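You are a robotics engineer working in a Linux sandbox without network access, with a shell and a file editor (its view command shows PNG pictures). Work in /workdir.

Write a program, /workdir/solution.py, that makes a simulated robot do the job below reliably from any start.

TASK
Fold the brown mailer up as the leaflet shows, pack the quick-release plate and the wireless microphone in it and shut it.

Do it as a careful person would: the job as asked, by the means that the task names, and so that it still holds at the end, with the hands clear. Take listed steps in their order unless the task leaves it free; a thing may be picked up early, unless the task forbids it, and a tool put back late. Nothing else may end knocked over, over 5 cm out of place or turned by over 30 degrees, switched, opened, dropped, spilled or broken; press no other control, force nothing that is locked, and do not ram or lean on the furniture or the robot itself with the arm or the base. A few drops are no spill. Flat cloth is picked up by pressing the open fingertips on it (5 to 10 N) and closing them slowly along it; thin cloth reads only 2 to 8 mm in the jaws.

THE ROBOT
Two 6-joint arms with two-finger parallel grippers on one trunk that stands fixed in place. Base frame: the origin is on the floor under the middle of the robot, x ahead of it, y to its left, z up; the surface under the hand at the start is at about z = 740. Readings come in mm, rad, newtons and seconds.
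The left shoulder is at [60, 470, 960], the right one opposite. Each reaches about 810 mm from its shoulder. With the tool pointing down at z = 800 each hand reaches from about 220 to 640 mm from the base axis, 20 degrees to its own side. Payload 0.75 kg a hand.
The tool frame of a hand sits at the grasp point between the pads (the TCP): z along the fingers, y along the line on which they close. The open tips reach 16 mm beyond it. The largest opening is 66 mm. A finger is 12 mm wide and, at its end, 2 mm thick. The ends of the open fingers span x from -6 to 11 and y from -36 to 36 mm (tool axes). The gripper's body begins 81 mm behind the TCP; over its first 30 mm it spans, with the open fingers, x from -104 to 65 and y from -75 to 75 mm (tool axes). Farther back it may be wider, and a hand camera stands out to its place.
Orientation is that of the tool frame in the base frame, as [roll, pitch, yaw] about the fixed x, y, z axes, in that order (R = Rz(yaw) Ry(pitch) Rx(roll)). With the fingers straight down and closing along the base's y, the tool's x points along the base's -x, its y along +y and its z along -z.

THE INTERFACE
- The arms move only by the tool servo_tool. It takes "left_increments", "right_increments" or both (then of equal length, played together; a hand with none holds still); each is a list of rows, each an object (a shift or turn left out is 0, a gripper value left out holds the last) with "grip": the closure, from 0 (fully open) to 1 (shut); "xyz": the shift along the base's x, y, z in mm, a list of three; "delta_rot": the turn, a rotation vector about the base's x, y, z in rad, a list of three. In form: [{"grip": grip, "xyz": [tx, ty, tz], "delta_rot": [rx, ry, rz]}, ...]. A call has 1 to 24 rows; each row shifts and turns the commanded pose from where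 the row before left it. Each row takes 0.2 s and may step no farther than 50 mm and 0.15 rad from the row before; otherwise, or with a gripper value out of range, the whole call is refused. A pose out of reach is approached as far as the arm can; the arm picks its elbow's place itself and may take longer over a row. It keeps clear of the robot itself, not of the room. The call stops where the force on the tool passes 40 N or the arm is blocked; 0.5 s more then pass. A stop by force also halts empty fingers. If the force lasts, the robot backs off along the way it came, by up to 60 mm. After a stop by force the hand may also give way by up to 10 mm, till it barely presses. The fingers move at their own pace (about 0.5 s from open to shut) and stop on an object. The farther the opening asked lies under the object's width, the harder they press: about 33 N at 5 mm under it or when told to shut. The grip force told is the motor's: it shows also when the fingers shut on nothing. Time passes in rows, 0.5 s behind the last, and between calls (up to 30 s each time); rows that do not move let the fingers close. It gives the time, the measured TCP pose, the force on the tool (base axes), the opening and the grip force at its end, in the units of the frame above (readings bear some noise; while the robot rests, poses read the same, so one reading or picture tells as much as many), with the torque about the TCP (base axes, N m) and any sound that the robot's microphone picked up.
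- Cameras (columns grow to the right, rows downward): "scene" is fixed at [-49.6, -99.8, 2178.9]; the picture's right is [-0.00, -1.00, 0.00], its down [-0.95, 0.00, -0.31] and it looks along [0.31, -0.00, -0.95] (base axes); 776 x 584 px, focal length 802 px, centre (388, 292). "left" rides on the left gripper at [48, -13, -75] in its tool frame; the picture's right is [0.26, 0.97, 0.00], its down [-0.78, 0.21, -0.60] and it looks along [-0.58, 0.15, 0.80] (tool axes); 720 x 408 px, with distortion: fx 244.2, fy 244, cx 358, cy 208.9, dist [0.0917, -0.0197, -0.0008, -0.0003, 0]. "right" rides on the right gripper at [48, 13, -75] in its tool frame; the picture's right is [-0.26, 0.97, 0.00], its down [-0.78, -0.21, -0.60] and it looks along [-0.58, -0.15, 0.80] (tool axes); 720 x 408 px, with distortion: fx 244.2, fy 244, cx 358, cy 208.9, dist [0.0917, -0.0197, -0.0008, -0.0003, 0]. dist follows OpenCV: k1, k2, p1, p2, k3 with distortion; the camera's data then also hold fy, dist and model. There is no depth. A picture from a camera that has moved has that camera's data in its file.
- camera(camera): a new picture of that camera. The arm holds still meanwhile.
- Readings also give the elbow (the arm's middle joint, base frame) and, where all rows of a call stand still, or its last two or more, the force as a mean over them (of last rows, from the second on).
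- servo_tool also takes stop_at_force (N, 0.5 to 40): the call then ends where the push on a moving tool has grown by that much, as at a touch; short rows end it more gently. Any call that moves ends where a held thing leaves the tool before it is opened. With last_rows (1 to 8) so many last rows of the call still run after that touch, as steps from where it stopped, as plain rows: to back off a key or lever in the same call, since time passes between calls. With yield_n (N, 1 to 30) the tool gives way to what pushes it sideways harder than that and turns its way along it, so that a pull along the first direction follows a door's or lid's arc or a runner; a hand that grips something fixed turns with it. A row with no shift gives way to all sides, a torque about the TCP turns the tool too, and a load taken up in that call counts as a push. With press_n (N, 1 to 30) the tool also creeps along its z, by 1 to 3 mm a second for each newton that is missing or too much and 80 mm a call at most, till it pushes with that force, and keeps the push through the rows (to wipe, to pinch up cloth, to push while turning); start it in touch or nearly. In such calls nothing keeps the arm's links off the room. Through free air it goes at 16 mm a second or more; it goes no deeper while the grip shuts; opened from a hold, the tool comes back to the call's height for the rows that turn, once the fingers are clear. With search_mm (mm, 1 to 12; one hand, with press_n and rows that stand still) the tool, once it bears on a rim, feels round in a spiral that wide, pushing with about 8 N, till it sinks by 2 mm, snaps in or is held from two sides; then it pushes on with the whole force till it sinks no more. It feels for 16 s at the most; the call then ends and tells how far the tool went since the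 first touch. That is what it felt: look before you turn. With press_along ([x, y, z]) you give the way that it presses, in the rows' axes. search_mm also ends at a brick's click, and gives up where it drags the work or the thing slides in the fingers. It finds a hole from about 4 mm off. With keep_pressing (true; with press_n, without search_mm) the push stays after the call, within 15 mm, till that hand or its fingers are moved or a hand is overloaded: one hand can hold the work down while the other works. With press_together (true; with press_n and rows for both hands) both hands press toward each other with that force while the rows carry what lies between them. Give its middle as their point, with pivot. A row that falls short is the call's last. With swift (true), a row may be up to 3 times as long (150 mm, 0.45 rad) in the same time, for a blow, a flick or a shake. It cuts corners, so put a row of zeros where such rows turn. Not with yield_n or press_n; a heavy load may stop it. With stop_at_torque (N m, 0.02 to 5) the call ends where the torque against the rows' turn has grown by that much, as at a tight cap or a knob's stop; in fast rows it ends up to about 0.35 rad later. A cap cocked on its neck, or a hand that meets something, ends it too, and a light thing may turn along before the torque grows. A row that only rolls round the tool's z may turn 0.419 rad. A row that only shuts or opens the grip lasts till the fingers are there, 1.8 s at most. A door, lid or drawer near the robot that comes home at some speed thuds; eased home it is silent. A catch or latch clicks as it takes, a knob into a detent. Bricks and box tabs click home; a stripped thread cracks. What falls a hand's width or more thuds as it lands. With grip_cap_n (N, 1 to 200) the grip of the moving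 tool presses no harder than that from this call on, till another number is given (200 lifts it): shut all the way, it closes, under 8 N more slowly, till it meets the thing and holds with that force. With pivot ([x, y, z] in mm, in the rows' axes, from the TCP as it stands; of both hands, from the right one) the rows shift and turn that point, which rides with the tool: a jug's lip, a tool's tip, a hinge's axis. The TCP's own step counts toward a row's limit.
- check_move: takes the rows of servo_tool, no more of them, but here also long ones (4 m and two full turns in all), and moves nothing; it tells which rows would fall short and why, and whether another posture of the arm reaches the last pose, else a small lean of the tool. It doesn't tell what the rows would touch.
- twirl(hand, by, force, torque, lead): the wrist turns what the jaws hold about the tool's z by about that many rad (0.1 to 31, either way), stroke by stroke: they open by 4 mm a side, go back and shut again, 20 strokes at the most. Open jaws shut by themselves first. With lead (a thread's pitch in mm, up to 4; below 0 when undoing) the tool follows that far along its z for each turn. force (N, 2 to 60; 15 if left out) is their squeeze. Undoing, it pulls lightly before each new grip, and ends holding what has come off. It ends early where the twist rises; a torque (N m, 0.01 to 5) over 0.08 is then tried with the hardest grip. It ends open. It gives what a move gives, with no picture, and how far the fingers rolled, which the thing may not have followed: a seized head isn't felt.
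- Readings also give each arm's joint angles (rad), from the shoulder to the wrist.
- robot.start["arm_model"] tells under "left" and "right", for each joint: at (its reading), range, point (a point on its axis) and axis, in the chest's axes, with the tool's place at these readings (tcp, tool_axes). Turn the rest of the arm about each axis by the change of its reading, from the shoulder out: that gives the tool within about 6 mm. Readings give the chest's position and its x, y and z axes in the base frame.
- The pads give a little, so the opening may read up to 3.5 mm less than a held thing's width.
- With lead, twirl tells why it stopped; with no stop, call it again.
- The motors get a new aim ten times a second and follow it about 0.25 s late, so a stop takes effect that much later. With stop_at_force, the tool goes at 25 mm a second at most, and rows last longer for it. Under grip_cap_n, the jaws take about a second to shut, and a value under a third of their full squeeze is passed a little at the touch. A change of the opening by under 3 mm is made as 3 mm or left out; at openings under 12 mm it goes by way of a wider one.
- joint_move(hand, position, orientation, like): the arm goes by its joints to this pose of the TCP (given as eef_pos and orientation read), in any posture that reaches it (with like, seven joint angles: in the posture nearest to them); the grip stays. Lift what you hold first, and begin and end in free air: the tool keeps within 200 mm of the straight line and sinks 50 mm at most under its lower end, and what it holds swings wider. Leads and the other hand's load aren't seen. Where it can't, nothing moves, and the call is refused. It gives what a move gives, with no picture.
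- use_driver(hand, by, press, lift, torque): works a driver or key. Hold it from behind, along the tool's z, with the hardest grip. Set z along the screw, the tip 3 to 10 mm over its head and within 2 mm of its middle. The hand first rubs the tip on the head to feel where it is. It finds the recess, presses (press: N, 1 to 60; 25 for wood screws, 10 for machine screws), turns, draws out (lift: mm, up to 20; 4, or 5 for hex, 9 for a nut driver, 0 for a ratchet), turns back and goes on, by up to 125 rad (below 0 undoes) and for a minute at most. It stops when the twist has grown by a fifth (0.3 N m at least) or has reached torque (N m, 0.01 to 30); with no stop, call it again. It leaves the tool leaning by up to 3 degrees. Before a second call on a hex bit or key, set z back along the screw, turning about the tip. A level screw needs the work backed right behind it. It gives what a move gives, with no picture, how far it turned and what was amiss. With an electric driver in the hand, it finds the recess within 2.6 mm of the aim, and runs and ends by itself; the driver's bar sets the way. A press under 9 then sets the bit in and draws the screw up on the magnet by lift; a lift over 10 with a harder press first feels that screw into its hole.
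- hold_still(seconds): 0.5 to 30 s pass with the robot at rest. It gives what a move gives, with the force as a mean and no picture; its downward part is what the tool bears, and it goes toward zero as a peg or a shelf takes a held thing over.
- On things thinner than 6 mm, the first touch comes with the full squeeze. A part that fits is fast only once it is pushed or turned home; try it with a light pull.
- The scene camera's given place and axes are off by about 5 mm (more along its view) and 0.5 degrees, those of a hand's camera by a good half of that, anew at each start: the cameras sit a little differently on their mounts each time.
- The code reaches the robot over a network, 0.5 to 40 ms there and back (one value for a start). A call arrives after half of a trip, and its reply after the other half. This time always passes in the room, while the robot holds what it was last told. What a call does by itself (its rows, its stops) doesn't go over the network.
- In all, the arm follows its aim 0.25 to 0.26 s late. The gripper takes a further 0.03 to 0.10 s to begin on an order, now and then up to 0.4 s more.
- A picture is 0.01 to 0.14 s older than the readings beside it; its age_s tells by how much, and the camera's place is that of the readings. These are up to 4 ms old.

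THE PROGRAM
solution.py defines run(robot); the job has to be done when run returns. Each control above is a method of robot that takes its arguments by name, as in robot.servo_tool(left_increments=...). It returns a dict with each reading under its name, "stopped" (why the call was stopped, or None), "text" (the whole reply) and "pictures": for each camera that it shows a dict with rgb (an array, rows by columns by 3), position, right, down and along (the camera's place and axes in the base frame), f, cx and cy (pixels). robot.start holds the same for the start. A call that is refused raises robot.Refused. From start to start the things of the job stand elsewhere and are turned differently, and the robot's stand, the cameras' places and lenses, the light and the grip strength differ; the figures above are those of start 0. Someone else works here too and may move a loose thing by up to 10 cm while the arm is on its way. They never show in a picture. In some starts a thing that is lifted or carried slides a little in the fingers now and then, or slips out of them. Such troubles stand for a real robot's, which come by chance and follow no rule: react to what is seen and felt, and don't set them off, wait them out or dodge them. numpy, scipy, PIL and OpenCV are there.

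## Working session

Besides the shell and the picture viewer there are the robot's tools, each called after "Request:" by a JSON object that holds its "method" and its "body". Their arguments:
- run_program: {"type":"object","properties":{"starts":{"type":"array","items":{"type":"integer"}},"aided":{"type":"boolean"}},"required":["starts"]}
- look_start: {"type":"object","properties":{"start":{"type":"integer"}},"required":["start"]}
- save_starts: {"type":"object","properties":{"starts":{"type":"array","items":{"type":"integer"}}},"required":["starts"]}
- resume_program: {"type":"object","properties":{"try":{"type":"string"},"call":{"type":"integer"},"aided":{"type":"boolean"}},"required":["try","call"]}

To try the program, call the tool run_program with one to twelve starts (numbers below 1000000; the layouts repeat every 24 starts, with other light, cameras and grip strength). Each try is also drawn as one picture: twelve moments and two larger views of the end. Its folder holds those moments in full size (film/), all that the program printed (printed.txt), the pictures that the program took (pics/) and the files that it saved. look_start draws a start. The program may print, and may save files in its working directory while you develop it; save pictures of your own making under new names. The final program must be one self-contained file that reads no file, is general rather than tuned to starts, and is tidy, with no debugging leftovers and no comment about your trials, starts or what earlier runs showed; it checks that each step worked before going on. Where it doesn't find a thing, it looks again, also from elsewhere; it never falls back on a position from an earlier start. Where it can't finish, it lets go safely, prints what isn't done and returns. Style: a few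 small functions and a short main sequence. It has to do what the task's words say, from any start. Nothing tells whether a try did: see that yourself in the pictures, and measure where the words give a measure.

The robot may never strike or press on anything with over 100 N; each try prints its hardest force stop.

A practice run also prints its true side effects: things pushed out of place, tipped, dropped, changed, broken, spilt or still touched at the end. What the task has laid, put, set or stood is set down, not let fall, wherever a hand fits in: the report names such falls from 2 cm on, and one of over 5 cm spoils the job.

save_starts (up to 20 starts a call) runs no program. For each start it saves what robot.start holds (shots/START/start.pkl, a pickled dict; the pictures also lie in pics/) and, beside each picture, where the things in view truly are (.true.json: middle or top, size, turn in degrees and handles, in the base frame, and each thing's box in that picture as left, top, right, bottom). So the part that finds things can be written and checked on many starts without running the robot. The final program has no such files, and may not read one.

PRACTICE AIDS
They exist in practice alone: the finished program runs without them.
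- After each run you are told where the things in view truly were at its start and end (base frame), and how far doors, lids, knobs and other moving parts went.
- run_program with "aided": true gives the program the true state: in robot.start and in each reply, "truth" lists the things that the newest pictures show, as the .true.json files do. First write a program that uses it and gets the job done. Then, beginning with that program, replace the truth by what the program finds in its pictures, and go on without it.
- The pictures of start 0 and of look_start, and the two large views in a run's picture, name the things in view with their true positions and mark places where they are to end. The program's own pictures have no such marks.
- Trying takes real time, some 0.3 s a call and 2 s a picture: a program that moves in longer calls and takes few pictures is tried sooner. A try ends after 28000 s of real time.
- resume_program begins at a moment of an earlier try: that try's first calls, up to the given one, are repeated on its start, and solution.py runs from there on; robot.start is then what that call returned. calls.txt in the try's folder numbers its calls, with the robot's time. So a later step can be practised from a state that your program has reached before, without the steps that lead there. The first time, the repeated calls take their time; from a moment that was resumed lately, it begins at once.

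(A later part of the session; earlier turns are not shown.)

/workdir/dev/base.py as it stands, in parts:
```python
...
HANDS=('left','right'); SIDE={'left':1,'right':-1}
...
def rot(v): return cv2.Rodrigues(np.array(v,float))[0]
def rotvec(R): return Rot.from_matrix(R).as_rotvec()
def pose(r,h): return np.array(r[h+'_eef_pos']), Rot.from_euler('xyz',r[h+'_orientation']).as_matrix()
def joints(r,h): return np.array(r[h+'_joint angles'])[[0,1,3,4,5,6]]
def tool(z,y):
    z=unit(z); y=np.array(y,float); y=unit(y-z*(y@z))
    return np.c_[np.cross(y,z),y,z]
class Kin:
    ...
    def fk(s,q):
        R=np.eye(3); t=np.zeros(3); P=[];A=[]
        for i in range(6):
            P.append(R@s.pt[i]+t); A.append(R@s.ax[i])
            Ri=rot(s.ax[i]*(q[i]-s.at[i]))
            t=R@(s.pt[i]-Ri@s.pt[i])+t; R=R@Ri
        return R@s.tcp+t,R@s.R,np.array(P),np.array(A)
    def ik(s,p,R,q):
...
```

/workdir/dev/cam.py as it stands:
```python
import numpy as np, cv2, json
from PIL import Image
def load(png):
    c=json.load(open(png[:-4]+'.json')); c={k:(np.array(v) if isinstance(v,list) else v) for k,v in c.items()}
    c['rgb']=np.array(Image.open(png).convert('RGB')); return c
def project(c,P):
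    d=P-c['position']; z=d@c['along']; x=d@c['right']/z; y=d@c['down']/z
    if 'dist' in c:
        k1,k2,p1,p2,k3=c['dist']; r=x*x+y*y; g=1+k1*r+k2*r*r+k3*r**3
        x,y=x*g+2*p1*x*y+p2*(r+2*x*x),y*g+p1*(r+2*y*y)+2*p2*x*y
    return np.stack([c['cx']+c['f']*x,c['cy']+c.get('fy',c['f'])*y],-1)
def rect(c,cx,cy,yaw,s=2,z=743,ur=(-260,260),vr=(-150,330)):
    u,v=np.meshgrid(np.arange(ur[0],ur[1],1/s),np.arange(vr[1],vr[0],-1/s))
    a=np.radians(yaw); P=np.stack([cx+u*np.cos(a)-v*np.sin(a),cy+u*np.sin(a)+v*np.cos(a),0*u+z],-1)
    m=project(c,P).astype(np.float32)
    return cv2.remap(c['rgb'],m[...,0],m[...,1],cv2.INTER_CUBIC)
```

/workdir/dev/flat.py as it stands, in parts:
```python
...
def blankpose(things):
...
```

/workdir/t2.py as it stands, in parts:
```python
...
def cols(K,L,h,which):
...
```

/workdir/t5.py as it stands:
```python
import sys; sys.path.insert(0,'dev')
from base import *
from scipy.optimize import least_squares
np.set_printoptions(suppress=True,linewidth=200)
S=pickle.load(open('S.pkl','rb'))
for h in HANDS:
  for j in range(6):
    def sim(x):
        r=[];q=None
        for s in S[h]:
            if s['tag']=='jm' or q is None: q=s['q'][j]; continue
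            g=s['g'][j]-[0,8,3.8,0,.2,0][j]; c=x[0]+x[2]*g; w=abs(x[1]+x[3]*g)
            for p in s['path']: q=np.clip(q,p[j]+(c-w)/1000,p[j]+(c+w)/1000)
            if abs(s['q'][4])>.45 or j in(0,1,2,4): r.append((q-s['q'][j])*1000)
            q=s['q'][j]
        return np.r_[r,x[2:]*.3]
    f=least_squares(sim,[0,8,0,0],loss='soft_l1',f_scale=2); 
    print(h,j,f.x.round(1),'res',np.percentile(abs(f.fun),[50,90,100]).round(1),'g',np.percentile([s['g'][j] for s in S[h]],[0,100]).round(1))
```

```bash
cd /workdir; cat >> t5.py <<'E'
for h in HANDS:
    for i,s in enumerate(S[h]):
        e=(s['q']-s['qc'])*1000
        if abs(e[[0,1,2,4]]-[0,20,5,0]).max()>28 or s['tag']=='jm': print(h,i,s['tag'],e.round(),s['q'].round(2),s['e'].round(1),s['F'])
D=pickle.load(open('runs/005_start13/log.pkl','rb'))
print([(i,l[3]['stopped'],l[3]['text'][:150]) for i,l in enumerate(D['log']) if not l[3]['text'].startswith('time') or l[3]['stopped']][:6])
print(set(k for l in D['log'] for k in l[3]))
E
python3 t5.py | tail -n +13 | cut -c1-900
```

```text
left 0 jm [ 5. 33. -4. -1.  2.  4.] [ 0.69  0.23  2.06 -0.    0.88  0.69] [ -3.2   0.5 -10.7] [8.4, -8.0, -3.6]
left 76 jm [ 1.  1. -2.  2. 15.  5.] [ 0.87  0.35  2.14 -1.35 -0.19  1.04] [ 2.1  1.3 -0.9] [0.9, -1.8, 1.9]
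left 134 rnd [ 204.  -37.   11.  928.  185. -623.] [ 1.01  0.38  2.1  -0.41 -0.02  0.25] [-49.3 -32.2   7.5] [-3.1, 6.6, 4.5]
left 135 rnd [ -22.  -29.   47. -684. -114.  663.] [ 1.01  0.39  2.1  -0.32 -0.02  0.16] [14.8  5.8 12. ] [-1.5, 4.4, 3.2]
left 136 rnd [ -20.   19.   22.  229.  -78. -229.] [ 0.89  0.37  2.24 -0.51 -0.37  0.19] [12.9  4.2 -0.2] [5.9, -8.2, -7.9]
left 137 rnd [ -24.  -27.   51.  359.  -61. -368.] [ 0.88  0.39  2.22 -0.83 -0.32  0.45] [11.1  5.5 12.9] [-6.0, 7.6, 3.7]
left 138 rnd [ -23.    3.   41.  473.  -38. -480.] [ 0.83  0.39  2.07 -1.   -0.25  0.67] [9.8 6.6 0.9] [-2.9, 4.1, -2.4]
left 139 rnd [ -25.   -4.   51.  273.   97. -275.] [ 0.83  0.39  1.97 -2.3  -0.21  2.01] [11.6  8.  -1.8] [-2.0, 1.6, -2.9]
left 140 rnd [ -12.  -25.   32.  358.   37. -359.] [ 0.81  0.45  1.97 -1.49 -0.28  1.17] [14.6  0.4 15.2] [0.7, -2.3, 3.0]
left 141 rnd [ -29.   10.   34.  663.  -96. -688.] [ 0.92  0.36  2.2  -0.32 -0.16 -0.03] [13.8  5.8  0.7] [6.2, -6.7, -7.9]
left 142 rnd [ -26.   15.   24.  259.  -70. -266.] [ 0.93  0.33  2.23 -0.57 -0.34  0.26] [15.2  5.7  0.2] [6.1, -8.2, -6.8]
left 143 rnd [ -25.   -1.   52.  502.   30. -510.] [ 0.84  0.31  2.2  -1.56 -0.2   1.21] [ 7.8  8.6 -2.3] [-1.5, 0.3, -4.8]
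left 144 rnd [ -30.  -21.   44.  558.  -59. -576.] [ 0.86  0.35  2.17 -0.69 -0.19  0.35] [12.8  8.  10.1] [-5.5, 6.0, 4.8]
left 145 rnd [ -24.   -6.   30.  461.   78. -456.] [ 0.9   0.18  2.24 -1.98 -0.12  1.74] [14.7  2.8  5. ] [7.3, -7.3, -4.4]
left 146 rnd [ -17.  -28.   50.  396.   14. -394.] [ 0.82  0.34  2.07 -1.34 -0.28  1.01] [10.5  6.1 11.5] [-7.0, 5.8, 4.2]
left 147 rnd [ -18.  -24.   32.  395.  -42. -398.] [ 0.79  0.43  2.11 -0.92 -0.29  0.54] [14.1  0.9 16.8] [1.1, -1.5, 4.2]
left 149 rnd [ -24.   -1.   47.  380.   17. -378.] [ 0.78  0.34  2.05 -1.52 -0.31  1.12] [10.   6.5  0.5] [-4.3, 2.4, -1.9]
left 150 rnd [ -32.   15.   19.  248.  -78. -260.] [ 0.87  0.21  2.34 -0.62 -0.32  0.26] [15.1  3.9  2.7] [8.3, -8.1, -5.9]
left 151 rnd [ -33.  -13.   38.  291.  -64. -303.] [ 0.7   0.32  2.21 -1.04 -0.36  0.46] [10.6  5.4 10.6] [-7.7, 4.7, 4.1]
left 152 jm [ 5.  4. 14. -9. -8.  6.] [ 0.39  0.4   1.95  0.95  0.78 -0.31] [-5.2  1.6 -6.2] [-9.6, 2.7, 2.2]
right 0 jm [ 3.  2. -4.  0.  4.  3.] [0.69 0.2  2.06 0.   0.88 0.69] [-0.3  1.   0.2] [2.5, 1.2, 5.5]
right 76 jm [ -2.   3.  -1.  12.   8. -11.] [ 0.87  0.36  2.14 -1.34 -0.2   1.02] [ 2.  -1.4 -1.5] [1.3, 1.1, 2.3]
right 134 rnd [ 39. -73.  -6. -90. 150. 137.] [ 0.87  0.32  2.22 -0.8  -0.24  0.46] [-5.4 -2.5 14.5] [0.8, 1.9, 2.9]
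right 135 rnd [ -79.  -16.   70.  543.  -71. -661.] [ 0.9   0.33  2.22 -0.88 -0.19  0.58] [ 19.6 -24.6   0. ] [-2.7, -5.5, -0.2]
right 136 rnd [ -68.  -28.   66.  475.  -18. -583.] [ 0.84  0.33  2.13 -1.38 -0.21  1.1 ] [ 18.1 -22.1   5.1] [-7.3, -6.4, 3.7]
right 137 rnd [ -73.  -16.   36.  187.  -64. -299.] [ 0.74  0.39  2.15 -1.05 -0.37  0.71] [ 22.5 -17.9   9.7] [1.7, 2.4, 3.4]
right 138 rnd [ -85.   -7.   25.   60.  -90. -183.] [ 0.66  0.41  2.23 -0.86 -0.42  0.34] [ 22.  -18.5   8.9] [2.2, 2.8, 4.4]
right 139 rnd [ -80.  -20.   60.  241.  -41. -345.] [ 0.73  0.45  2.06 -1.42 -0.39  0.94] [ 20.2 -24.2   4.8] [-6.3, -7.4, 3.1]
right 140 rnd [-101.   20.   34.  -91. -106.  -45.] [ 0.8   0.36  2.39 -0.33 -0.49 -0.09] [ 20.6 -22.2  -2.7] [6.3, 5.5, -6.9]
right 141 rnd [ -74.  -35.   66.  240.   38. -350.] [ 0.79  0.35  1.96 -2.25 -0.33  1.82] [ 19.6 -22.9   6.3] [-8.6, -7.0, 1.6]
right 142 rnd [ -86.  -18.   34.  168.  -82. -294.] [ 0.73  0.42  2.15 -1.04 -0.31  0.47] [ 23.3 -18.9  10.5] [1.1, 3.2, 3.5]
right 143 rnd [ -88.    1.   65.  587.   11. -707.] [ 0.81  0.28  2.16 -1.84 -0.19  1.38] [ 18.5 -25.4  -7.9] [0.5, -0.2, -4.0]
right 144 rnd [ -83.  -13.   26.   95.  -55. -201.] [ 0.59  0.41  2.16 -1.41 -0.56  0.81] [ 21.8 -19.4   9.2] [-0.9, 1.0, 3.5]
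right 145 rnd [ -87.   11.   57.  393. -101. -519.] [ 0.82  0.33  2.17 -0.74 -0.18  0.35] [ 19.1 -26.   -9. ] [1.5, 0.4, -5.1]
right 146 rnd [ -99.  -22.   50. -301. -105.  166.] [ 0.88  0.35  2.31 -0.01 -0.28 -0.38] [ 25.5 -19.9  10.5] [4.0, 2.1, 5.2]
right 147 rnd [ -87.    5.   60.  335.  -43. -448.] [ 0.79  0.26  2.23 -1.46 -0.29  0.93] [ 16.8 -24.7  -8. ] [-1.7, 0.3, -5.4]
right 148 rnd [ -73.  -17.   50.  155.  -55. -264.] [ 0.72  0.42  2.06 -1.3  -0.44  0.8 ] [ 18.  -22.6   4.6] [-7.6, -4.9, 4.3]
right 149 rnd [ -91.   13.   36.  547.  -59. -668.] [ 0.75  0.33  2.15 -1.31 -0.2   0.81] [ 22.6 -21.2  -4.1] [6.8, 6.2, -5.9]
right 150 rnd [ -88.  -24.   45.  211.  -55. -327.] [ 0.8   0.35  2.2  -1.23 -0.36  0.77] [ 25.7 -20.4   9.5] [1.3, 2.5, 2.7]
right 151 rnd [  -86.   -25.    66.   942.   -28. -1062.] [ 0.86  0.38  2.09 -1.37 -0.14  0.84] [ 21.2 -23.1   4.9] [-4.0, -7.0, 5.3]
right 152 jm [ 3.  4. 14. -1. -5. -2.] [ 0.39  0.4   1.95  0.96  0.78 -0.32] [-5.1 -1.4 -5.9] [-8.7, -3.0, 1.1]
[]
{'left_joint angles', "left joints allow a turn about the tool's z of", 'stopped', 'right_wrist_torque', 'right_mean force', 'right_eef_pos', 'left_width', 'left_ft_force', 'left_finger_force', 'right_elbow', 'right_joint angles', "right joints allow a turn about the tool's z of", 'right_finger_force', 'chest position', 'left_orientation', 'chest axes', 'left_elbow', 'left hand out of reach, approached as far as the arm can', 'left_mean force', 'time', 'right_ft_force', 'left_eef_pos', 'right_width', 'text', 'left_wrist_torque', 'right_orientation'}
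```

```bash
cd /workdir
cat > dev/ctl.py <<'E'
def gravity(P,A,R):
    parts=[(.8,(P[1]+P[2])/2,1),(.35,(P[2]+P[3])/2,2),(.4,(P[3]+P[4])/2,3),(.1,(P[4]+P[5])/2,4),(.85,P[4]+R[:,2]*110-R[:,0]*15,5)]
    t=np.zeros(6)
    for m,c,j in parts:
        t[:j+1]+=np.einsum('ij,ij->i',A[:j+1],np.cross(c-P[:j+1],[0,0,-9.81e-3*m]))
    return t
class Arm:
    def __init__(s,h,start):
        s.h=h; s.K=Kin(start['arm_model'][h]); s.par=np.zeros(15)
        s.cmd=pose(start,h); s.q=joints(start,h); s.way=np.zeros(6); s.grip=0.
        s.mid=np.array([0,2.8,1.4,0,0,0]); s.half=np.array([3.7,2.6,3.2,3.5,5,3.5])
    def true(s,q):
        p,R,P,A=s.K.fk(q); g=gravity(P,A,R)
        p,R,P,A=s.K.fk(q+s.par[:6]+np.r_[0,s.par[6:10]*g[1:5],0])
        B=rot(np.r_[s.par[13:15],0]); return B@(p-P[1])+P[1]+s.par[10:13],B@R
    def solve(s,p,R,q):
        pn,Rn=p,R
        for _ in range(3):
            q,e=s.K.ik(pn,Rn,q); pt,Rt=s.true(q); p0,R0=s.K.fk(q)[:2]; pn=p0+p-pt; Rn=R@Rt.T@R0
        return s.K.ik(pn,Rn,q)[0],np.linalg.norm(p-pt)
    def lead(s,q,way):
        p,R,P,A=s.K.fk(q); g=gravity(P,A,R); k=np.array([1,g[1],g[2],1,1,1])
        return (way*s.half-s.mid)*k/1000
class Rig:
    def __init__(s,robot):
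        s.robot=robot; s.r=robot.start; s.arm={h:Arm(h,robot.start) for h in HANDS}; s.goal={}; s.log=[]
        for h in HANDS: s.goal[h]=s.now(h)
    def reading(s,h): return s.arm[h].K.ik(*pose(s.r,h),joints(s.r,h))[0]
    def now(s,h): return s.arm[h].true(s.reading(h))
    def jump(s,h,p,R,like=None):
        a=s.arm[h]; q,e=a.solve(np.array(p,float),R,a.q if like is None else like); pn,Rn=a.K.fk(q)[:2]
        s.r=s.robot.joint_move(hand=h,position=pn.tolist(),orientation=Rot.from_matrix(Rn).as_euler('xyz').tolist(),like=np.insert(q,2,0).tolist())
        a.way=np.sign(q-a.q); a.q=q; a.cmd=(pn,Rn); s.goal[h]=(np.array(p,float),R)
    def move(s,step=12,turn=.1,**paths):
        """paths[h]: list of (p,R,grip); all lists have the same length"""
        rows={h:[] for h in paths}
        for k in range(len(next(iter(paths.values())))):
            n=1
            for h,w in paths.items():
                p0,R0=s.goal[h]; n=max(n,int(np.ceil(max(np.linalg.norm(w[k][0]-p0)/step,np.linalg.norm(rotvec(w[k][1]@R0.T))/turn))))
            for h,w in paths.items():
                a=s.arm[h]; p0,R0=s.goal[h]; p1,R1,g=w[k]; wv=rotvec(R1@R0.T)
                for t in np.arange(1,n+1)/n:
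                    q,e=a.solve(p0+t*(p1-p0),rot(t*wv)@R0,a.q)
                    if e>1 or abs(q[4])<.12: print('IK',h,round(e,1),q.round(2))
                    a.way=np.clip(a.way+(q-a.q)/.002,-1,1); a.q=q
                    pc,Rc=a.K.fk(q+a.lead(q,a.way))[:2]
                    d=pc-a.cmd[0]; d*=min(1,49/(np.linalg.norm(d)+1e-9)); r=rotvec(Rc@a.cmd[1].T); r*=min(1,.149/(np.linalg.norm(r)+1e-9))
                    a.cmd=(a.cmd[0]+d,rot(r)@a.cmd[1]); rows[h].append(dict(xyz=d.tolist(),delta_rot=r.tolist(),grip=float(a.grip+t*(g-a.grip))))
                s.goal[h]=(np.array(p1,float),R1); a.grip=g
        N=len(next(iter(rows.values())))
        for i in range(0,N,24):
            s.r=s.robot.servo_tool(**{h+'_increments':v[i:i+24] for h,v in rows.items()})
            odd=[k for k in s.r if 'reach' in k]
            if s.r['stopped'] or odd: print('STOP',s.r['stopped'],odd); raise SystemExit
E
cat > dev/dbg.py <<'E'
ORDER=['front wall','back wall','left front ear','left back ear','right front ear','right back ear','left outer wall','left wall top','left inner wall','right outer wall','right wall top','right inner wall','lid','left lid wing','right lid wing','tuck flap']
SHORT='F B lfe lbe rfe rbe lo lt li ro rt ri L lw rw T'.split()
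def truths(rig): return {t['name'].replace('brown mailer','').strip():t for t in rig.r.get('truth',[])}
def show(rig,tag,pics=()):
    for c in pics: rig.r={**rig.r,**{k:v for k,v in rig.robot.camera(camera=c).items() if k in('truth',)}}
    T=truths(rig); b=T.get('',{})
    a=' '.join(f"{s}{T[n]['now']:.0f}" for s,n in zip(SHORT,ORDER) if n in T and abs(T[n]['now'])>.5)
    e=' '.join(f"{h[0]}{np.round(rig.now(h)[0]-rig.goal[h][0]).astype(int).tolist()}F{np.round(rig.r[h+'_ft_force']).astype(int).tolist()}".replace(' ','') for h in HANDS)
    snd=[str(v) for k,v in rig.r.items() if 'sound' in k or 'heard' in k]
    print(tag,b.get('centre'),b.get('yaw'),b.get('tilt'),'|',a,'|',e,*snd)
E
cat > mkpar.py <<'E'
import sys; sys.path.insert(0,'dev')
src=open('t2.py').read().split('for run in')[0]; exec(src)
from flat import blankpose
D=pickle.load(open(sys.argv[1]+'/fit.pkl','rb')); out={}
for h in HANDS:
    K=Kin(D['start']['arm_model'][h]); A=[];b=[]
    for L in D['log']:
        if L['h']!=h: continue
        C,S=cols(K,L,h,['off','cam','grav','base']); W=np.linalg.cholesky(np.linalg.inv(L['I']['cov']+np.diag([.2**2]*3+[.001**2]*3))).T
        A.append(W@C*S); b.append(W@L['e'])
    w=np.ones(len(A))
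    for it in range(8):
        AA=np.vstack([a*k for a,k in zip(A,w)]); bb=np.concatenate([a*k for a,k in zip(b,w)])
        x=np.linalg.solve(AA.T@AA+np.eye(len(S)),AA.T@bb); chi=np.array([np.sqrt(np.mean((a@x-c)**2)) for a,c in zip(A,b)]); w=1/np.sqrt(1+(chi/2)**2)
    x=x*S; out[h]=np.r_[x[:6],x[12:]].round(5).tolist(); print('# cam',h,x[6:9].round(1))
print('PAR=',out); print('BLANK=',[round(float(v),4) for v in blankpose(D['scene']['truth']+D['start']['truth'])])
E
python3 mkpar.py runs/004_start13 > dev/par13.py; cat dev/par13.py
cat > dev/e.py <<'E'
def run(robot):
    rig=Rig(robot)
    for h in HANDS: rig.arm[h].par=np.array(PAR[h]); rig.goal[h]=rig.now(h)
    Rb=rot([0,0,BLANK[2]]); O=np.array([BLANK[0],BLANK[1],740.])
    def at(tip,z,y,grip,off=0):
        R=Rb@tool(z,y); return O+Rb@np.array(tip,float)-R@[0,off,16],R,grip
    def dirn(az,el): az,el=np.radians([az,el]); return np.array([np.cos(az)*np.cos(el),np.sin(az)*np.cos(el),-np.sin(el)])
    L=lambda z: at([-10,0,z],dirn(20,70),[0,-1,0] if 0 else [-.3,1,0],1)
    rig.jump('left',*at([-100,0,150],dirn(20,70),[-1,0,0],1)[:2])
    Lh=lambda z: at([-10,0,z],dirn(20,70),[-1,0,0],1)
    Rh=lambda u,z,el=35,g=0: at([u,0,z],dirn(180,el),[-1,0,1] if 1 else 0,g,-33*(1-g))
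    rig.jump('right',*Rh(260,120)[:2]); show(rig,'up',['scene'])
    rig.move(left=[Lh(30)],right=[Rh(260,30)],step=20); show(rig,'30')
    for z in (15,10,6,3,0,-3,-6):
        rig.move(left=[Lh(z)],right=[Rh(260,z)]); show(rig,z)
    robot.camera(camera='right'); robot.camera(camera='left')
    for u in (245,238,234,230,226,222,218,210,200):
        rig.move(right=[Rh(u,-3)],step=4); show(rig,u)
    show(rig,'end',['scene','right'])
E
cat dev/base.py dev/ctl.py dev/dbg.py dev/par13.py dev/e.py > solution.py
```

```text
# cam left [ 0.5 -3.8 -4.5]
# cam right [-2.7 -2.1 -1.3]
PAR= {'left': [-0.01914, 0.01077, -0.01947, 0.04748, -0.02551, -0.00228, -0.00046, 0.00429, 0.0068, -0.00254, -7.75781, -2.22537, 1.56112, 0.00163, -0.00408], 'right': [-0.00754, 0.02426, -0.0198, 0.01816, -0.02937, -0.02693, -0.00082, 0.0023, 0.01168, 0.00057, -8.99932, -0.00905, -0.2293, 0.00658, -0.00675]}
BLANK= [286.7187, -17.0704, -1.4804]
```

Request:
{"method": "run_program", "body": {"starts": [13], "aided": true}}

```text
start 13: the program ran to its end; ended at 21 s after 24 calls; force stops 0; side effects: return box is still touched; return box right inner is still touched; picture: runs/006_start13/film.png
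truly, at the start (base frame, mm): brown mailer middle [287.0, -17.0, 741.0], turned -85.0 degrees; quick-release plate middle [507.0, 217.0, 748.0], turned 1.0 degrees; brown mailer inside top [291.0, -17.0, 743.0], turned -85.0 degrees; wireless microphone middle [451.0, -298.0, 749.0], turned 132.0 degrees; brown mailer left back ear middle [367.0, 113.0, 741.0], turned to 0.0 degrees (shut 90.0, open 0.0); brown mailer left lid wing middle [461.0, 110.0, 741.0], turned to 0.0 degrees (shut 90.0, open 0.0); brown mailer left wall top middle [272.0, 147.0, 741.0], turned to 0.0 degrees (shut 90.0, open 0.0); brown mailer left inner wall middle [269.0, 181.0, 741.0], turned to 0.0 degrees (shut 90.0, open 0.0); brown mailer left outer wall middle [275.0, 112.0, 741.0], turned to 0.0 degrees (shut 90.0, open 0.0); brown mailer back wall middle [380.0, -9.0, 741.0], turned to -0.0 degrees (shut 90.0, open 0.0); brown mailer lid middle [470.0, 0.0, 741.0], turned to -0.0 degrees (shut 90.0, open 0.0); brown mailer left front ear middle [184.0, 97.0, 741.0], turned to -0.0 degrees (shut 90.0, open 0.0); brown mailer tuck flap middle [558.0, 7.0, 741.0], turned to -0.0 degrees (shut 90.0, open 0.0); brown mailer right inner wall middle [305.0, -215.0, 741.0], turned to 0.0 degrees (shut 90.0, open 0.0); brown mailer right wall top middle [302.0, -181.0, 741.0], turned to 0.0 degrees (shut 90.0, open 0.0); brown mailer right outer wall middle [298.0, -147.0, 741.0], turned to 0.0 degrees (shut 90.0, open 0.0)
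truly, at the end (base frame, mm): brown mailer middle [288.0, 2.0, 741.0], turned -84.0 degrees; quick-release plate middle [507.0, 217.0, 748.0], turned 1.0 degrees; brown mailer inside top [292.0, 2.0, 743.0], turned -84.0 degrees; wireless microphone middle [451.0, -298.0, 749.0], turned 132.0 degrees; brown mailer right inner wall middle [309.0, -197.0, 742.0], turned to 0.0 degrees (shut 90.0, open 0.0); brown mailer right wall top middle [305.0, -162.0, 742.0], turned to -0.0 degrees (shut 90.0, open 0.0); brown mailer front wall middle [196.0, -8.0, 742.0], turned to 0.2 degrees (shut 90.0, open 0.0); brown mailer back wall middle [381.0, 11.0, 741.0], turned to 0.0 degrees (shut 90.0, open 0.0); brown mailer right outer wall middle [302.0, -128.0, 742.0], turned to 0.0 degrees (shut 90.0, open 0.0); brown mailer left outer wall middle [275.0, 131.0, 742.0], turned to 0.1 degrees (shut 90.0, open 0.0); brown mailer right back ear middle [392.0, -111.0, 742.0], turned to 0.0 degrees (shut 90.0, open 0.0); brown mailer right front ear middle [210.0, -130.0, 742.0], turned to 0.0 degrees (shut 90.0, open 0.0); brown mailer left front ear middle [184.0, 114.0, 742.0], turned to 0.0 degrees (shut 90.0, open 0.0); brown mailer left back ear middle [367.0, 133.0, 742.0], turned to 0.0 degrees (shut 90.0, open 0.0); brown mailer left wall top middle [271.0, 166.0, 742.0], turned to -0.0 degrees (shut 90.0, open 0.0); brown mailer lid middle [472.0, 21.0, 741.0], turned to 0.0 degrees (shut 90.0, open 0.0)
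truly, parts that move: brown mailer left back ear turns from 90 (shut) to 0 (open) degrees: 0 at the start, 0 to 0 on the way, 0 at the end; brown mailer left lid wing turns from 90 (shut) to 0 (open) degrees: 0 at the start, 0 to 0 on the way, 0 at the end; brown mailer left wall top turns from 90 (shut) to 0 (open) degrees: 0 at the start, 0 to 0 on the way, -0 at the end; brown mailer left inner wall turns from 90 (shut) to 0 (open) degrees: 0 at the start, 0 to 0 on the way, -0 at the end; brown mailer left outer wall turns from 90 (shut) to 0 (open) degrees: 0 at the start, 0 to 0.7 on the way, 0.1 at the end; brown mailer back wall turns from 90 (shut) to 0 (open) degrees: -0 at the start, -0 to -0 on the way, 0 at the end; brown mailer lid turns from 90 (shut) to 0 (open) degrees: -0 at the start, -0 to -0 on the way, 0 at the end; brown mailer left front ear turns from 90 (shut) to 0 (open) degrees: -0 at the start, -0 to -0 on the way, 0 at the end
up [287.0, -17.0, 741.0] -85.0 0 |  | l[0,3,-15]F[7,-10,-1] r[0,1,-2]F[5,1,2]
30 [287.0, -17.0, 741.0] -85.0 0 |  | l[0,0,-1]F[-5,10,4] r[-1,-1,-2]F[-7,0,5]
15 [287.0, -17.0, 741.0] -85.0 0 |  | l[1,-4,3]F[2,-4,4] r[-1,-1,-1]F[-6,0,6]
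10 [287.0, -17.0, 741.0] -85.0 0 |  | l[1,-3,2]F[1,-2,4] r[-1,-1,-1]F[-6,-3,5]
6 [287.0, -17.0, 741.0] -85.0 0 |  | l[0,-2,1]F[0,2,3] r[-1,-1,-1]F[-7,-1,6]
3 [287.0, -17.0, 741.0] -85.0 0 |  | l[0,-2,1]F[-2,5,5] r[-1,-1,0]F[-7,-1,6]
0 [287.0, -18.0, 741.0] -85.0 0 |  | l[0,-3,4]F[-2,6,8] r[-1,-1,0]F[-8,-4,12]
-3 [287.0, -19.0, 741.0] -85.0 0 |  | l[1,-4,7]F[-3,9,11] r[0,-2,3]F[-11,-6,20]
-6 [288.0, -20.0, 741.0] -85.0 0 |  | l[1,-5,9]F[-2,9,14] r[0,-2,6]F[-10,-10,27]
245 [288.0, -20.0, 741.0] -85.0 0 |  | l[1,-5,10]F[-3,8,13] r[1,0,4]F[-6,-3,1]
238 [288.0, -20.0, 741.0] -85.0 0 |  | l[1,-5,10]F[-4,7,14] r[2,0,4]F[-5,-3,4]
234 [288.0, -20.0, 741.0] -85.0 0 |  | l[1,-5,10]F[-3,8,14] r[1,0,4]F[-7,-3,6]
230 [288.0, -20.0, 741.0] -85.0 0 |  | l[1,-5,10]F[-3,6,12] r[2,-2,4]F[-6,-12,12]
226 [288.0, -21.0, 741.0] -85.0 0 |  | l[1,-5,10]F[-2,8,13] r[4,-4,4]F[-5,-12,12]
222 [288.0, -19.0, 741.0] -84.0 0 |  | l[2,-5,9]F[-2,9,14] r[6,-7,4]F[-7,-18,18]
218 [289.0, -17.0, 741.0] -84.0 0 |  | l[2,-5,9]F[-2,10,14] r[8,-8,4]F[-4,-20,20]
210 [289.0, -9.0, 741.0] -84.0 0 | lo1 | l[3,-5,10]F[-2,11,18] r[9,-8,4]F[-4,-21,21]
200 [288.0, 1.0, 741.0] -84.0 0 |  | l[4,-4,10]F[-1,9,16] r[10,-8,3]F[-3,-22,20]
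end [288.0, 2.0, 741.0] -84.0 0 |  | l[4,-4,10]F[-1,9,16] r[10,-8,3]F[-3,-22,20]
```

```bash
cd /workdir
cat > dev/e.py <<'E'
def run(robot):
    rig=Rig(robot)
    for h in HANDS: rig.arm[h].par=np.array(PAR[h]); rig.goal[h]=rig.now(h)
    Rb=rot([0,0,BLANK[2]]); O=np.array([BLANK[0],BLANK[1],740.])
    def at(tip,z,y,grip,off=0):
        R=Rb@tool(z,y); return O+Rb@np.array(tip,float)-R@[0,off,16],R,grip
    def dirn(az,el): az,el=np.radians([az,el]); return np.array([np.cos(az)*np.cos(el),np.sin(az)*np.cos(el),-np.sin(el)])
    Lh=lambda z: at([-10,0,z],dirn(20,70),[-1,0,0],1)
    rig.jump('left',*at([-100,0,150],dirn(20,70),[-1,0,0],1)[:2])
    Rh=lambda u,z,el=35,g=0: at([u,0,z],dirn(180,el),[-1,0,1],g,-33*(1-g))
    rig.jump('right',*Rh(260,120)[:2])
    rig.move(left=[Lh(30)],right=[Rh(245,30)],step=20)
    rig.move(left=[Lh(-3)],right=[Rh(245,0)]); show(rig,'down',['scene'])
    for u,z in ((234,0),(230,0),(227,0),(226,2),(225,5),(224,8),(223,12),(220,20),(212,30),(200,40),(185,50),(170,60),(170,30),(200,10),(260,10)):
        rig.move(right=[Rh(u,z)],step=4); show(rig,(u,z),['right'] if z in(8,30) else [])
    show(rig,'end',['scene','right'])
E
cat dev/base.py dev/ctl.py dev/dbg.py dev/par13.py dev/e.py > solution.py
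```

```text
(no output)
```

Request:
{"method": "run_program", "body": {"starts": [13], "aided": true}}

```text
start 13: the program ran to its end; ended at 29 s after 25 calls; force stops 0; side effects: return box is still touched; picture: runs/007_start13/film.png
truly, at the start (base frame, mm): brown mailer middle [287.0, -17.0, 741.0], turned -85.0 degrees; quick-release plate middle [507.0, 217.0, 748.0], turned 1.0 degrees; brown mailer inside top [291.0, -17.0, 743.0], turned -85.0 degrees; wireless microphone middle [451.0, -298.0, 749.0], turned 132.0 degrees; brown mailer left back ear middle [367.0, 113.0, 741.0], turned to 0.0 degrees (shut 90.0, open 0.0); brown mailer left lid wing middle [461.0, 110.0, 741.0], turned to 0.0 degrees (shut 90.0, open 0.0); brown mailer left wall top middle [272.0, 147.0, 741.0], turned to 0.0 degrees (shut 90.0, open 0.0); brown mailer left inner wall middle [269.0, 181.0, 741.0], turned to 0.0 degrees (shut 90.0, open 0.0); brown mailer left outer wall middle [275.0, 112.0, 741.0], turned to 0.0 degrees (shut 90.0, open 0.0); brown mailer back wall middle [380.0, -9.0, 741.0], turned to -0.0 degrees (shut 90.0, open 0.0); brown mailer lid middle [470.0, 0.0, 741.0], turned to -0.0 degrees (shut 90.0, open 0.0); brown mailer left front ear middle [184.0, 97.0, 741.0], turned to -0.0 degrees (shut 90.0, open 0.0); brown mailer tuck flap middle [558.0, 7.0, 741.0], turned to -0.0 degrees (shut 90.0, open 0.0); brown mailer right inner wall middle [305.0, -215.0, 741.0], turned to 0.0 degrees (shut 90.0, open 0.0); brown mailer right wall top middle [302.0, -181.0, 741.0], turned to 0.0 degrees (shut 90.0, open 0.0); brown mailer right outer wall middle [298.0, -147.0, 741.0], turned to 0.0 degrees (shut 90.0, open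 0.0)
truly, at the end (base frame, mm): brown mailer middle [288.0, -11.0, 741.0], turned -84.0 degrees; quick-release plate middle [507.0, 217.0, 748.0], turned 1.0 degrees; brown mailer inside top [292.0, -10.0, 743.0], turned -84.0 degrees; wireless microphone middle [451.0, -298.0, 749.0], turned 132.0 degrees; brown mailer right inner wall middle [308.0, -206.0, 754.0], turned to 24.7 degrees (shut 90.0, open 0.0); brown mailer front wall middle [196.0, -20.0, 742.0], turned to 0.2 degrees (shut 90.0, open 0.0); brown mailer back wall middle [381.0, -1.0, 742.0], turned to 0.0 degrees (shut 90.0, open 0.0); brown mailer right wall top middle [305.0, -175.0, 742.0], turned to -1.3 degrees (shut 90.0, open 0.0); brown mailer left outer wall middle [275.0, 119.0, 742.0], turned to 0.1 degrees (shut 90.0, open 0.0); brown mailer right outer wall middle [301.0, -140.0, 742.0], turned to 0.3 degrees (shut 90.0, open 0.0); brown mailer left front ear middle [185.0, 102.0, 742.0], turned to 0.0 degrees (shut 90.0, open 0.0); brown mailer left back ear middle [367.0, 120.0, 742.0], turned to 0.0 degrees (shut 90.0, open 0.0); brown mailer right front ear middle [209.0, -142.0, 742.0], turned to 0.0 degrees (shut 90.0, open 0.0); brown mailer right back ear middle [392.0, -123.0, 742.0], turned to 0.2 degrees (shut 90.0, open 0.0); brown mailer left wall top middle [271.0, 153.0, 742.0], turned to -0.0 degrees (shut 90.0, open 0.0); brown mailer lid middle [472.0, 8.0, 742.0], turned to -0.0 degrees (shut 90.0, open 0.0)
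truly, parts that move: brown mailer left back ear turns from 90 (shut) to 0 (open) degrees: 0 at the start, 0 to 0 on the way, 0 at the end; brown mailer left lid wing turns from 90 (shut) to 0 (open) degrees: 0 at the start, 0 to 0 on the way, 0 at the end; brown mailer left wall top turns from 90 (shut) to 0 (open) degrees: 0 at the start, 0 to 0 on the way, -0 at the end; brown mailer left inner wall turns from 90 (shut) to 0 (open) degrees: 0 at the start, 0 to 0 on the way, -0 at the end; brown mailer left outer wall turns from 90 (shut) to 0 (open) degrees: 0 at the start, 0 to 0.1 on the way, 0.1 at the end; brown mailer back wall turns from 90 (shut) to 0 (open) degrees: -0 at the start, -0 to -0 on the way, 0 at the end; brown mailer lid turns from 90 (shut) to 0 (open) degrees: -0 at the start, -0 to -0 on the way, -0 at the end; brown mailer left front ear turns from 90 (shut) to 0 (open) degrees: -0 at the start, -0 to -0 on the way, 0 at the end
down [287.0, -19.0, 741.0] -85.0 0 |  | l[1,-3,7]F[-6,14,14] r[-2,0,0]F[-10,-5,14]
(234, 0) [288.0, -19.0, 741.0] -85.0 0 |  | l[1,-4,7]F[-5,11,11] r[2,-6,0]F[-6,-16,18]
(230, 0) [288.0, -20.0, 741.0] -85.0 0 |  | l[1,-4,7]F[-5,9,10] r[3,-6,0]F[-6,-17,18]
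(227, 0) [288.0, -20.0, 741.0] -85.0 0 |  | l[1,-4,7]F[-5,9,11] r[3,-5,0]F[-6,-15,16]
(226, 2) [288.0, -20.0, 741.0] -85.0 0 |  | l[1,-4,7]F[-4,10,11] r[2,-3,-1]F[0,-7,-4]
(225, 5) [288.0, -20.0, 741.0] -85.0 0 |  | l[1,-4,7]F[-5,10,11] r[2,-4,-2]F[5,-6,-8]
(224, 8) [288.0, -20.0, 741.0] -85.0 0 | rt1 ri1 | l[1,-4,7]F[-4,9,12] r[2,-4,-3]F[8,-8,-9]
(223, 12) [288.0, -20.0, 741.0] -85.0 0 | rt2 ri3 | l[1,-5,7]F[-4,9,10] r[3,-5,-4]F[6,-9,-8]
(220, 20) [288.0, -19.0, 741.0] -85.0 0 | rt7 ri7 | l[2,-5,7]F[-3,8,11] r[3,-6,-3]F[7,-9,-7]
(212, 30) [288.0, -16.0, 741.0] -84.0 0 | rt11 ri13 | l[2,-5,6]F[-4,9,11] r[4,-7,-2]F[4,-13,-4]
(200, 40) [288.0, -11.0, 741.0] -84.0 0 | rt13 ri25 | l[2,-5,6]F[-3,8,11] r[5,-7,1]F[-4,-15,2]
(185, 50) [288.0, -10.0, 741.0] -84.0 0 | rt6 ri54 | l[3,-5,6]F[-2,7,10] r[5,-3,5]F[-4,-11,4]
(170, 60) [288.0, -10.0, 741.0] -84.0 0 | rt7 ri71 | l[3,-5,6]F[-4,8,11] r[4,0,2]F[-1,-6,-1]
(170, 30) [288.0, -10.0, 741.0] -84.0 0 | ri34 | l[3,-5,7]F[-1,5,11] r[0,0,-1]F[-4,-3,4]
(200, 10) [288.0, -10.0, 741.0] -84.0 0 | rt-4 ri12 | l[3,-5,7]F[-1,5,11] r[1,0,0]F[4,3,4]
(260, 10) [288.0, -11.0, 741.0] -84.0 0 | rt-1 ri25 | l[3,-5,7]F[-2,5,12] r[1,1,0]F[7,3,-9]
end [288.0, -11.0, 741.0] -84.0 0 | rt-1 ri25 | l[3,-5,7]F[-2,5,12] r[1,1,0]F[7,3,-9]
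```

```bash
cd /workdir
cat >> dev/dbg.py <<'E'
def dirn(az,el): az,el=np.radians([az,el]); return np.array([np.cos(az)*np.cos(el),np.sin(az)*np.cos(el),-np.sin(el)])
class Frame:
    def __init__(s,x,y,a): s.set(x,y,a)
    def set(s,x,y,a): s.R=rot([0,0,a]); s.O=np.array([x,y,740.]); s.a=a
    def at(s,tip,az,el,roll=0,grip=1,off=0):
        """roll 0: closing direction horizontal, camera below; 90: tool y up"""
        R=s.R@tool(dirn(az,el),dirn(az+90,0))@rot([0,0,np.radians(roll)])
        return s.O+s.R@np.array(tip,float)-R@[0,off*33*(1-grip),16],R,grip
    def update(s,rig):
        T=truths(rig); A=[];B=[]
        ref={'':(0,0),'inside':(0,4)}; piv={'back wall':(0,61.5),'front wall':(0,-61.5),'left outer wall':(-98.2,0),'right outer wall':(98.2,0)}
        for k,v in piv.items():
            if k in T: A.append(complex(*v));B.append(complex(*T[k]['pivot'][:2]))
        if '' in T: A.append(0);B.append(complex(*T['']['centre'][:2]))
        if len(A)<2: print('no update'); return
        A=np.array(A);B=np.array(B); r=np.sum((B-B.mean())*np.conj(A-A.mean())); r/=abs(r); c=B.mean()-r*A.mean()
        s.set(c.real,c.imag,np.angle(r))
def setup(robot):
    rig=Rig(robot)
    for h in HANDS: rig.arm[h].par=np.array(PAR[h]); rig.goal[h]=rig.now(h)
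    return rig,Frame(*BLANK)
def cs(a): return np.array([np.cos(np.radians(a)),np.sin(np.radians(a))])
E
cat > dev/e.py <<'E'
def run(robot):
    rig,F=setup(robot)
    Lh=lambda z: F.at([-20,60,z],-20,70,0,1)
    Rh=lambda u,z,el=35,g=0: F.at([u,87,z],180,el,90,g,1)
    print(Rh(0,0)[1].round(2))
    rig.jump('left',*Lh(120)[:2]); rig.jump('right',*Rh(190,120)[:2])
    rig.move(left=[Lh(30)],right=[Rh(170,30)],step=20)
    rig.move(left=[Lh(-6)],right=[Rh(165,1)]); show(rig,'down',['scene']); F.update(rig)
    rig.move(right=[Rh(149,1)],step=4); show(rig,'in')
    for th,r in ((5,53),(10,53),(20,53),(30,52),(40,50),(50,48),(60,46)):
        u,z=np.array([95,1.5])+r*cs(th); rig.move(right=[Rh(u,z)],step=4); show(rig,(th,r))
    show(rig,'60',['right'])
    arc=lambda th,r=44,el=35: Rh(*(np.array([95,1.5])+r*cs(th)+2*cs(th-90)),el)
    rig.move(right=[arc(t) for t in (45,30,15,6)]); show(rig,'back')
    for top in (90,90,120,150,172):
        rig.move(right=[arc(t,44,35+max(0,t-90)*.3) for t in np.linspace(15,top,8)]); show(rig,top)
        rig.move(right=[arc(t,44,35+max(0,t-90)*.3) for t in np.linspace(top,15,8)]); show(rig,'back')
    for i in range(3): rig.r=robot.hold_still(seconds=5); show(rig,'wait')
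    show(rig,'end',['scene','right'])
E
cat > mk.sh <<'E'
cat dev/base.py dev/ctl.py dev/dbg.py dev/par${1:-13}.py dev/e.py > solution.py
E
sh mk.sh; python3 - <<'E'
exec(open('/workdir/solution.py').read())
print(Frame(0,0,0).at([0,0,0],180,35,90,0,1))
E
```

```text
(array([ 3.20344551e+01, -3.06142917e-15,  7.22145206e+02]), array([[-1.07488076e-16, -5.73576436e-01, -8.19152044e-01],
       [-1.00000000e+00,  4.41319421e-17,  1.00317193e-16],
       [-2.13888074e-17,  8.19152044e-01, -5.73576436e-01]]), 0)
```

```bash
cd /workdir; sed -i 's/180,el,90,g,1)/180,el,90,g,-1)/; /print(Rh(0,0)/d' dev/e.py; sh mk.sh
```

```text
(no output)
```

Request:
{"method": "run_program", "body": {"starts": [13], "aided": true}}

```text
start 13: the program ran to its end; ended at 63 s after 30 calls; force stops 0; side effects: return box is still touched; picture: runs/008_start13/film.png
truly, at the start (base frame, mm): brown mailer middle [287.0, -17.0, 741.0], turned -85.0 degrees; quick-release plate middle [507.0, 217.0, 748.0], turned 1.0 degrees; brown mailer inside top [291.0, -17.0, 743.0], turned -85.0 degrees; wireless microphone middle [451.0, -298.0, 749.0], turned 132.0 degrees; brown mailer left back ear middle [367.0, 113.0, 741.0], turned to 0.0 degrees (shut 90.0, open 0.0); brown mailer left lid wing middle [461.0, 110.0, 741.0], turned to 0.0 degrees (shut 90.0, open 0.0); brown mailer left wall top middle [272.0, 147.0, 741.0], turned to 0.0 degrees (shut 90.0, open 0.0); brown mailer left inner wall middle [269.0, 181.0, 741.0], turned to 0.0 degrees (shut 90.0, open 0.0); brown mailer left outer wall middle [275.0, 112.0, 741.0], turned to 0.0 degrees (shut 90.0, open 0.0); brown mailer back wall middle [380.0, -9.0, 741.0], turned to -0.0 degrees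 (shut 90.0, open 0.0); brown mailer lid middle [470.0, 0.0, 741.0], turned to -0.0 degrees (shut 90.0, open 0.0); brown mailer left front ear middle [184.0, 97.0, 741.0], turned to -0.0 degrees (shut 90.0, open 0.0); brown mailer tuck flap middle [558.0, 7.0, 741.0], turned to -0.0 degrees (shut 90.0, open 0.0); brown mailer right inner wall middle [305.0, -215.0, 741.0], turned to 0.0 degrees (shut 90.0, open 0.0); brown mailer right wall top middle [302.0, -181.0, 741.0], turned to 0.0 degrees (shut 90.0, open 0.0); brown mailer right outer wall middle [298.0, -147.0, 741.0], turned to 0.0 degrees (shut 90.0, open 0.0)
truly, at the end (base frame, mm): brown mailer middle [292.0, -26.0, 742.0], turned -85.0 degrees; quick-release plate middle [507.0, 217.0, 748.0], turned 1.0 degrees; brown mailer inside top [296.0, -26.0, 743.0], turned -85.0 degrees; wireless microphone middle [451.0, -298.0, 749.0], turned 132.0 degrees; brown mailer right back ear middle [394.0, -140.0, 742.0], turned to 0.0 degrees (shut 90.0, open 0.0); brown mailer back wall middle [385.0, -18.0, 741.0], turned to 0.0 degrees (shut 90.0, open 0.0); brown mailer right outer wall middle [304.0, -156.0, 742.0], turned to 0.0 degrees (shut 90.0, open 0.0); brown mailer right wall top middle [307.0, -190.0, 742.0], turned to 0.0 degrees (shut 90.0, open 0.0); brown mailer left back ear middle [372.0, 104.0, 742.0], turned to 0.0 degrees (shut 90.0, open 0.0); brown mailer right inner wall middle [310.0, -225.0, 742.0], turned to -0.0 degrees (shut 90.0, open 0.0); brown mailer right lid wing middle [486.0, -119.0, 742.0], turned to -0.0 degrees (shut 90.0, open 0.0); brown mailer left outer wall middle [280.0, 103.0, 742.0], turned to 0.1 degrees (shut 90.0, open 0.0); brown mailer lid middle [475.0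, -9.0, 742.0], turned to -0.0 degrees (shut 90.0, open 0.0); brown mailer left wall top middle [277.0, 138.0, 742.0], turned to -0.0 degrees (shut 90.0, open 0.0); brown mailer left lid wing middle [466.0, 101.0, 741.0], turned to 0.0 degrees (shut 90.0, open 0.0); brown mailer front wall middle [199.0, -35.0, 742.0], turned to -0.0 degrees (shut 90.0, open 0.0)
truly, parts that move: brown mailer left back ear turns from 90 (shut) to 0 (open) degrees: 0 at the start, 0 to 0 on the way, 0 at the end; brown mailer left lid wing turns from 90 (shut) to 0 (open) degrees: 0 at the start, 0 to 0 on the way, 0 at the end; brown mailer left wall top turns from 90 (shut) to 0 (open) degrees: 0 at the start, 0 to 0 on the way, -0 at the end; brown mailer left inner wall turns from 90 (shut) to 0 (open) degrees: 0 at the start, 0 to 0 on the way, 0 at the end; brown mailer left outer wall turns from 90 (shut) to 0 (open) degrees: 0 at the start, 0 to 0.1 on the way, 0.1 at the end; brown mailer back wall turns from 90 (shut) to 0 (open) degrees: -0 at the start, -0 to -0 on the way, 0 at the end; brown mailer lid turns from 90 (shut) to 0 (open) degrees: -0 at the start, -0 to -0 on the way, -0 at the end; brown mailer left front ear turns from 90 (shut) to 0 (open) degrees: -0 at the start, -0 to -0 on the way, -0 at the end
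down [290.0, -23.0, 742.0] -85.0 0 |  | l[1,-2,11]F[-9,14,18] r[0,0,0]F[-10,-8,12]
in [290.0, -23.0, 742.0] -85.0 0 |  | l[1,-3,11]F[-9,13,18] r[3,-3,-1]F[-7,-12,14]
(5, 53) [290.0, -23.0, 742.0] -85.0 0 | rbe1 | l[1,-3,11]F[-9,14,18] r[3,-2,-2]F[9,1,-8]
(10, 53) [290.0, -23.0, 742.0] -85.0 0 | rbe1 | l[1,-3,11]F[-8,12,16] r[1,-1,-2]F[8,4,-8]
(20, 53) [290.0, -24.0, 742.0] -85.0 0 | rbe1 | l[1,-3,11]F[-7,12,16] r[0,-1,-2]F[9,3,-8]
(30, 52) [290.0, -24.0, 742.0] -85.0 0 | rbe1 | l[2,-4,11]F[-8,10,17] r[-1,-1,-2]F[-2,-2,-6]
(40, 50) [290.0, -24.0, 742.0] -85.0 0 | rbe1 | l[2,-4,11]F[-6,10,17] r[0,0,-1]F[-2,-2,-6]
(50, 48) [291.0, -24.0, 742.0] -85.0 0 | rbe1 | l[2,-4,11]F[-6,9,16] r[0,-1,0]F[-2,-2,-6]
(60, 46) [291.0, -24.0, 742.0] -85.0 0 | rbe1 | l[2,-4,11]F[-6,9,16] r[1,0,0]F[-2,-2,-5]
60 [291.0, -24.0, 742.0] -85.0 0 | rbe1 | l[2,-4,11]F[-6,9,16] r[1,0,0]F[-2,-2,-5]
back [291.0, -24.0, 742.0] -85.0 0 |  | l[2,-4,11]F[-6,8,16] r[-2,-1,0]F[-10,-4,8]
90 [291.0, -25.0, 742.0] -85.0 0 |  | l[2,-5,11]F[-4,7,16] r[0,-1,-1]F[-9,-6,4]
back [291.0, -25.0, 742.0] -85.0 0 |  | l[2,-5,11]F[-5,8,17] r[-2,-1,-1]F[-1,0,4]
90 [291.0, -25.0, 742.0] -85.0 0 |  | l[2,-5,11]F[-5,7,15] r[0,-1,-1]F[-8,-7,4]
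back [291.0, -25.0, 742.0] -85.0 0 |  | l[2,-5,11]F[-4,7,16] r[0,-1,-1]F[2,2,3]
120 [291.0, -25.0, 742.0] -85.0 0 |  | l[2,-5,11]F[-3,6,15] r[0,0,-1]F[-9,-6,4]
back [291.0, -25.0, 742.0] -85.0 0 |  | l[2,-5,11]F[-4,7,15] r[-1,-1,-2]F[0,1,4]
150 [291.0, -25.0, 742.0] -85.0 0 |  | l[3,-5,11]F[-4,6,16] r[0,-1,-2]F[-8,-8,4]
back [291.0, -26.0, 742.0] -85.0 0 |  | l[3,-5,11]F[-4,5,14] r[-1,-1,-2]F[2,3,4]
172 [291.0, -26.0, 742.0] -85.0 0 |  | l[2,-5,11]F[-2,4,16] r[0,-1,-2]F[-9,-9,4]
back [292.0, -26.0, 742.0] -85.0 0 |  | l[3,-6,11]F[-2,4,14] r[-2,-1,-2]F[3,3,2]
wait [292.0, -26.0, 742.0] -85.0 0 |  | l[3,-6,11]F[-3,5,15] r[-3,-1,-3]F[0,3,2]
wait [292.0, -26.0, 742.0] -85.0 0 |  | l[3,-6,11]F[-3,4,16] r[-3,-2,-4]F[0,0,3]
wait [292.0, -26.0, 742.0] -85.0 0 |  | l[3,-6,11]F[-3,3,15] r[-4,-2,-4]F[-1,0,3]
end [292.0, -26.0, 742.0] -85.0 0 |  | l[3,-6,11]F[-3,3,15] r[-4,-2,-4]F[-1,0,3]
```

```bash
cd /workdir; cat > dev/e.py <<'E'
def ang(rig,n): return truths(rig).get(n,{}).get('now')
def run(robot):
    rig,F=setup(robot)
    Lh=lambda z: F.at([-40,30,z],-20,88,0,1)
    rig.jump('left',*Lh(120)[:2]); rig.jump('right',*F.at([190,87,120],180,35,90,0,-1)[:2])
    rig.move(left=[Lh(30)],step=20)
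    rig.move(left=[Lh(-3)]); show(rig,'down',['scene']); F.update(rig)
    for el,roll,g in ((35,90,0),(50,90,0),(65,90,0),(45,90,1),(45,0,1),(65,0,1)):
        Rh=lambda u,z: F.at([u,87,z],180,el,roll,g,-1)
        rig.move(right=[Rh(175,40)],step=25)
        for pen in (3,7):
            F.update(rig)
            rig.move(right=[Rh(165,10),Rh(162,-1)]); 
            rig.move(right=[Rh(151.5-pen,-1)],step=4); e=F.R.T@(rig.now('right')[0]-rig.goal['right'][0]); out=[]
            if pen==7 and el<50: robot.camera(camera='right'); robot.camera(camera='scene')
            for th in (6,15):
                u,z=np.array([95,1])+(56.5-pen)*cs(th); rig.move(right=[Rh(u,z)],step=4); out.append(ang(rig,'right back ear'))
            rig.move(right=[Rh(165,20)]); 
            print(el,roll,g,pen,e.round(1),out,ang(rig,'right back ear'),truths(rig)['']['centre'])
    show(rig,'end',['scene','right'])
E
sh mk.sh
```

```text
(no output)
```

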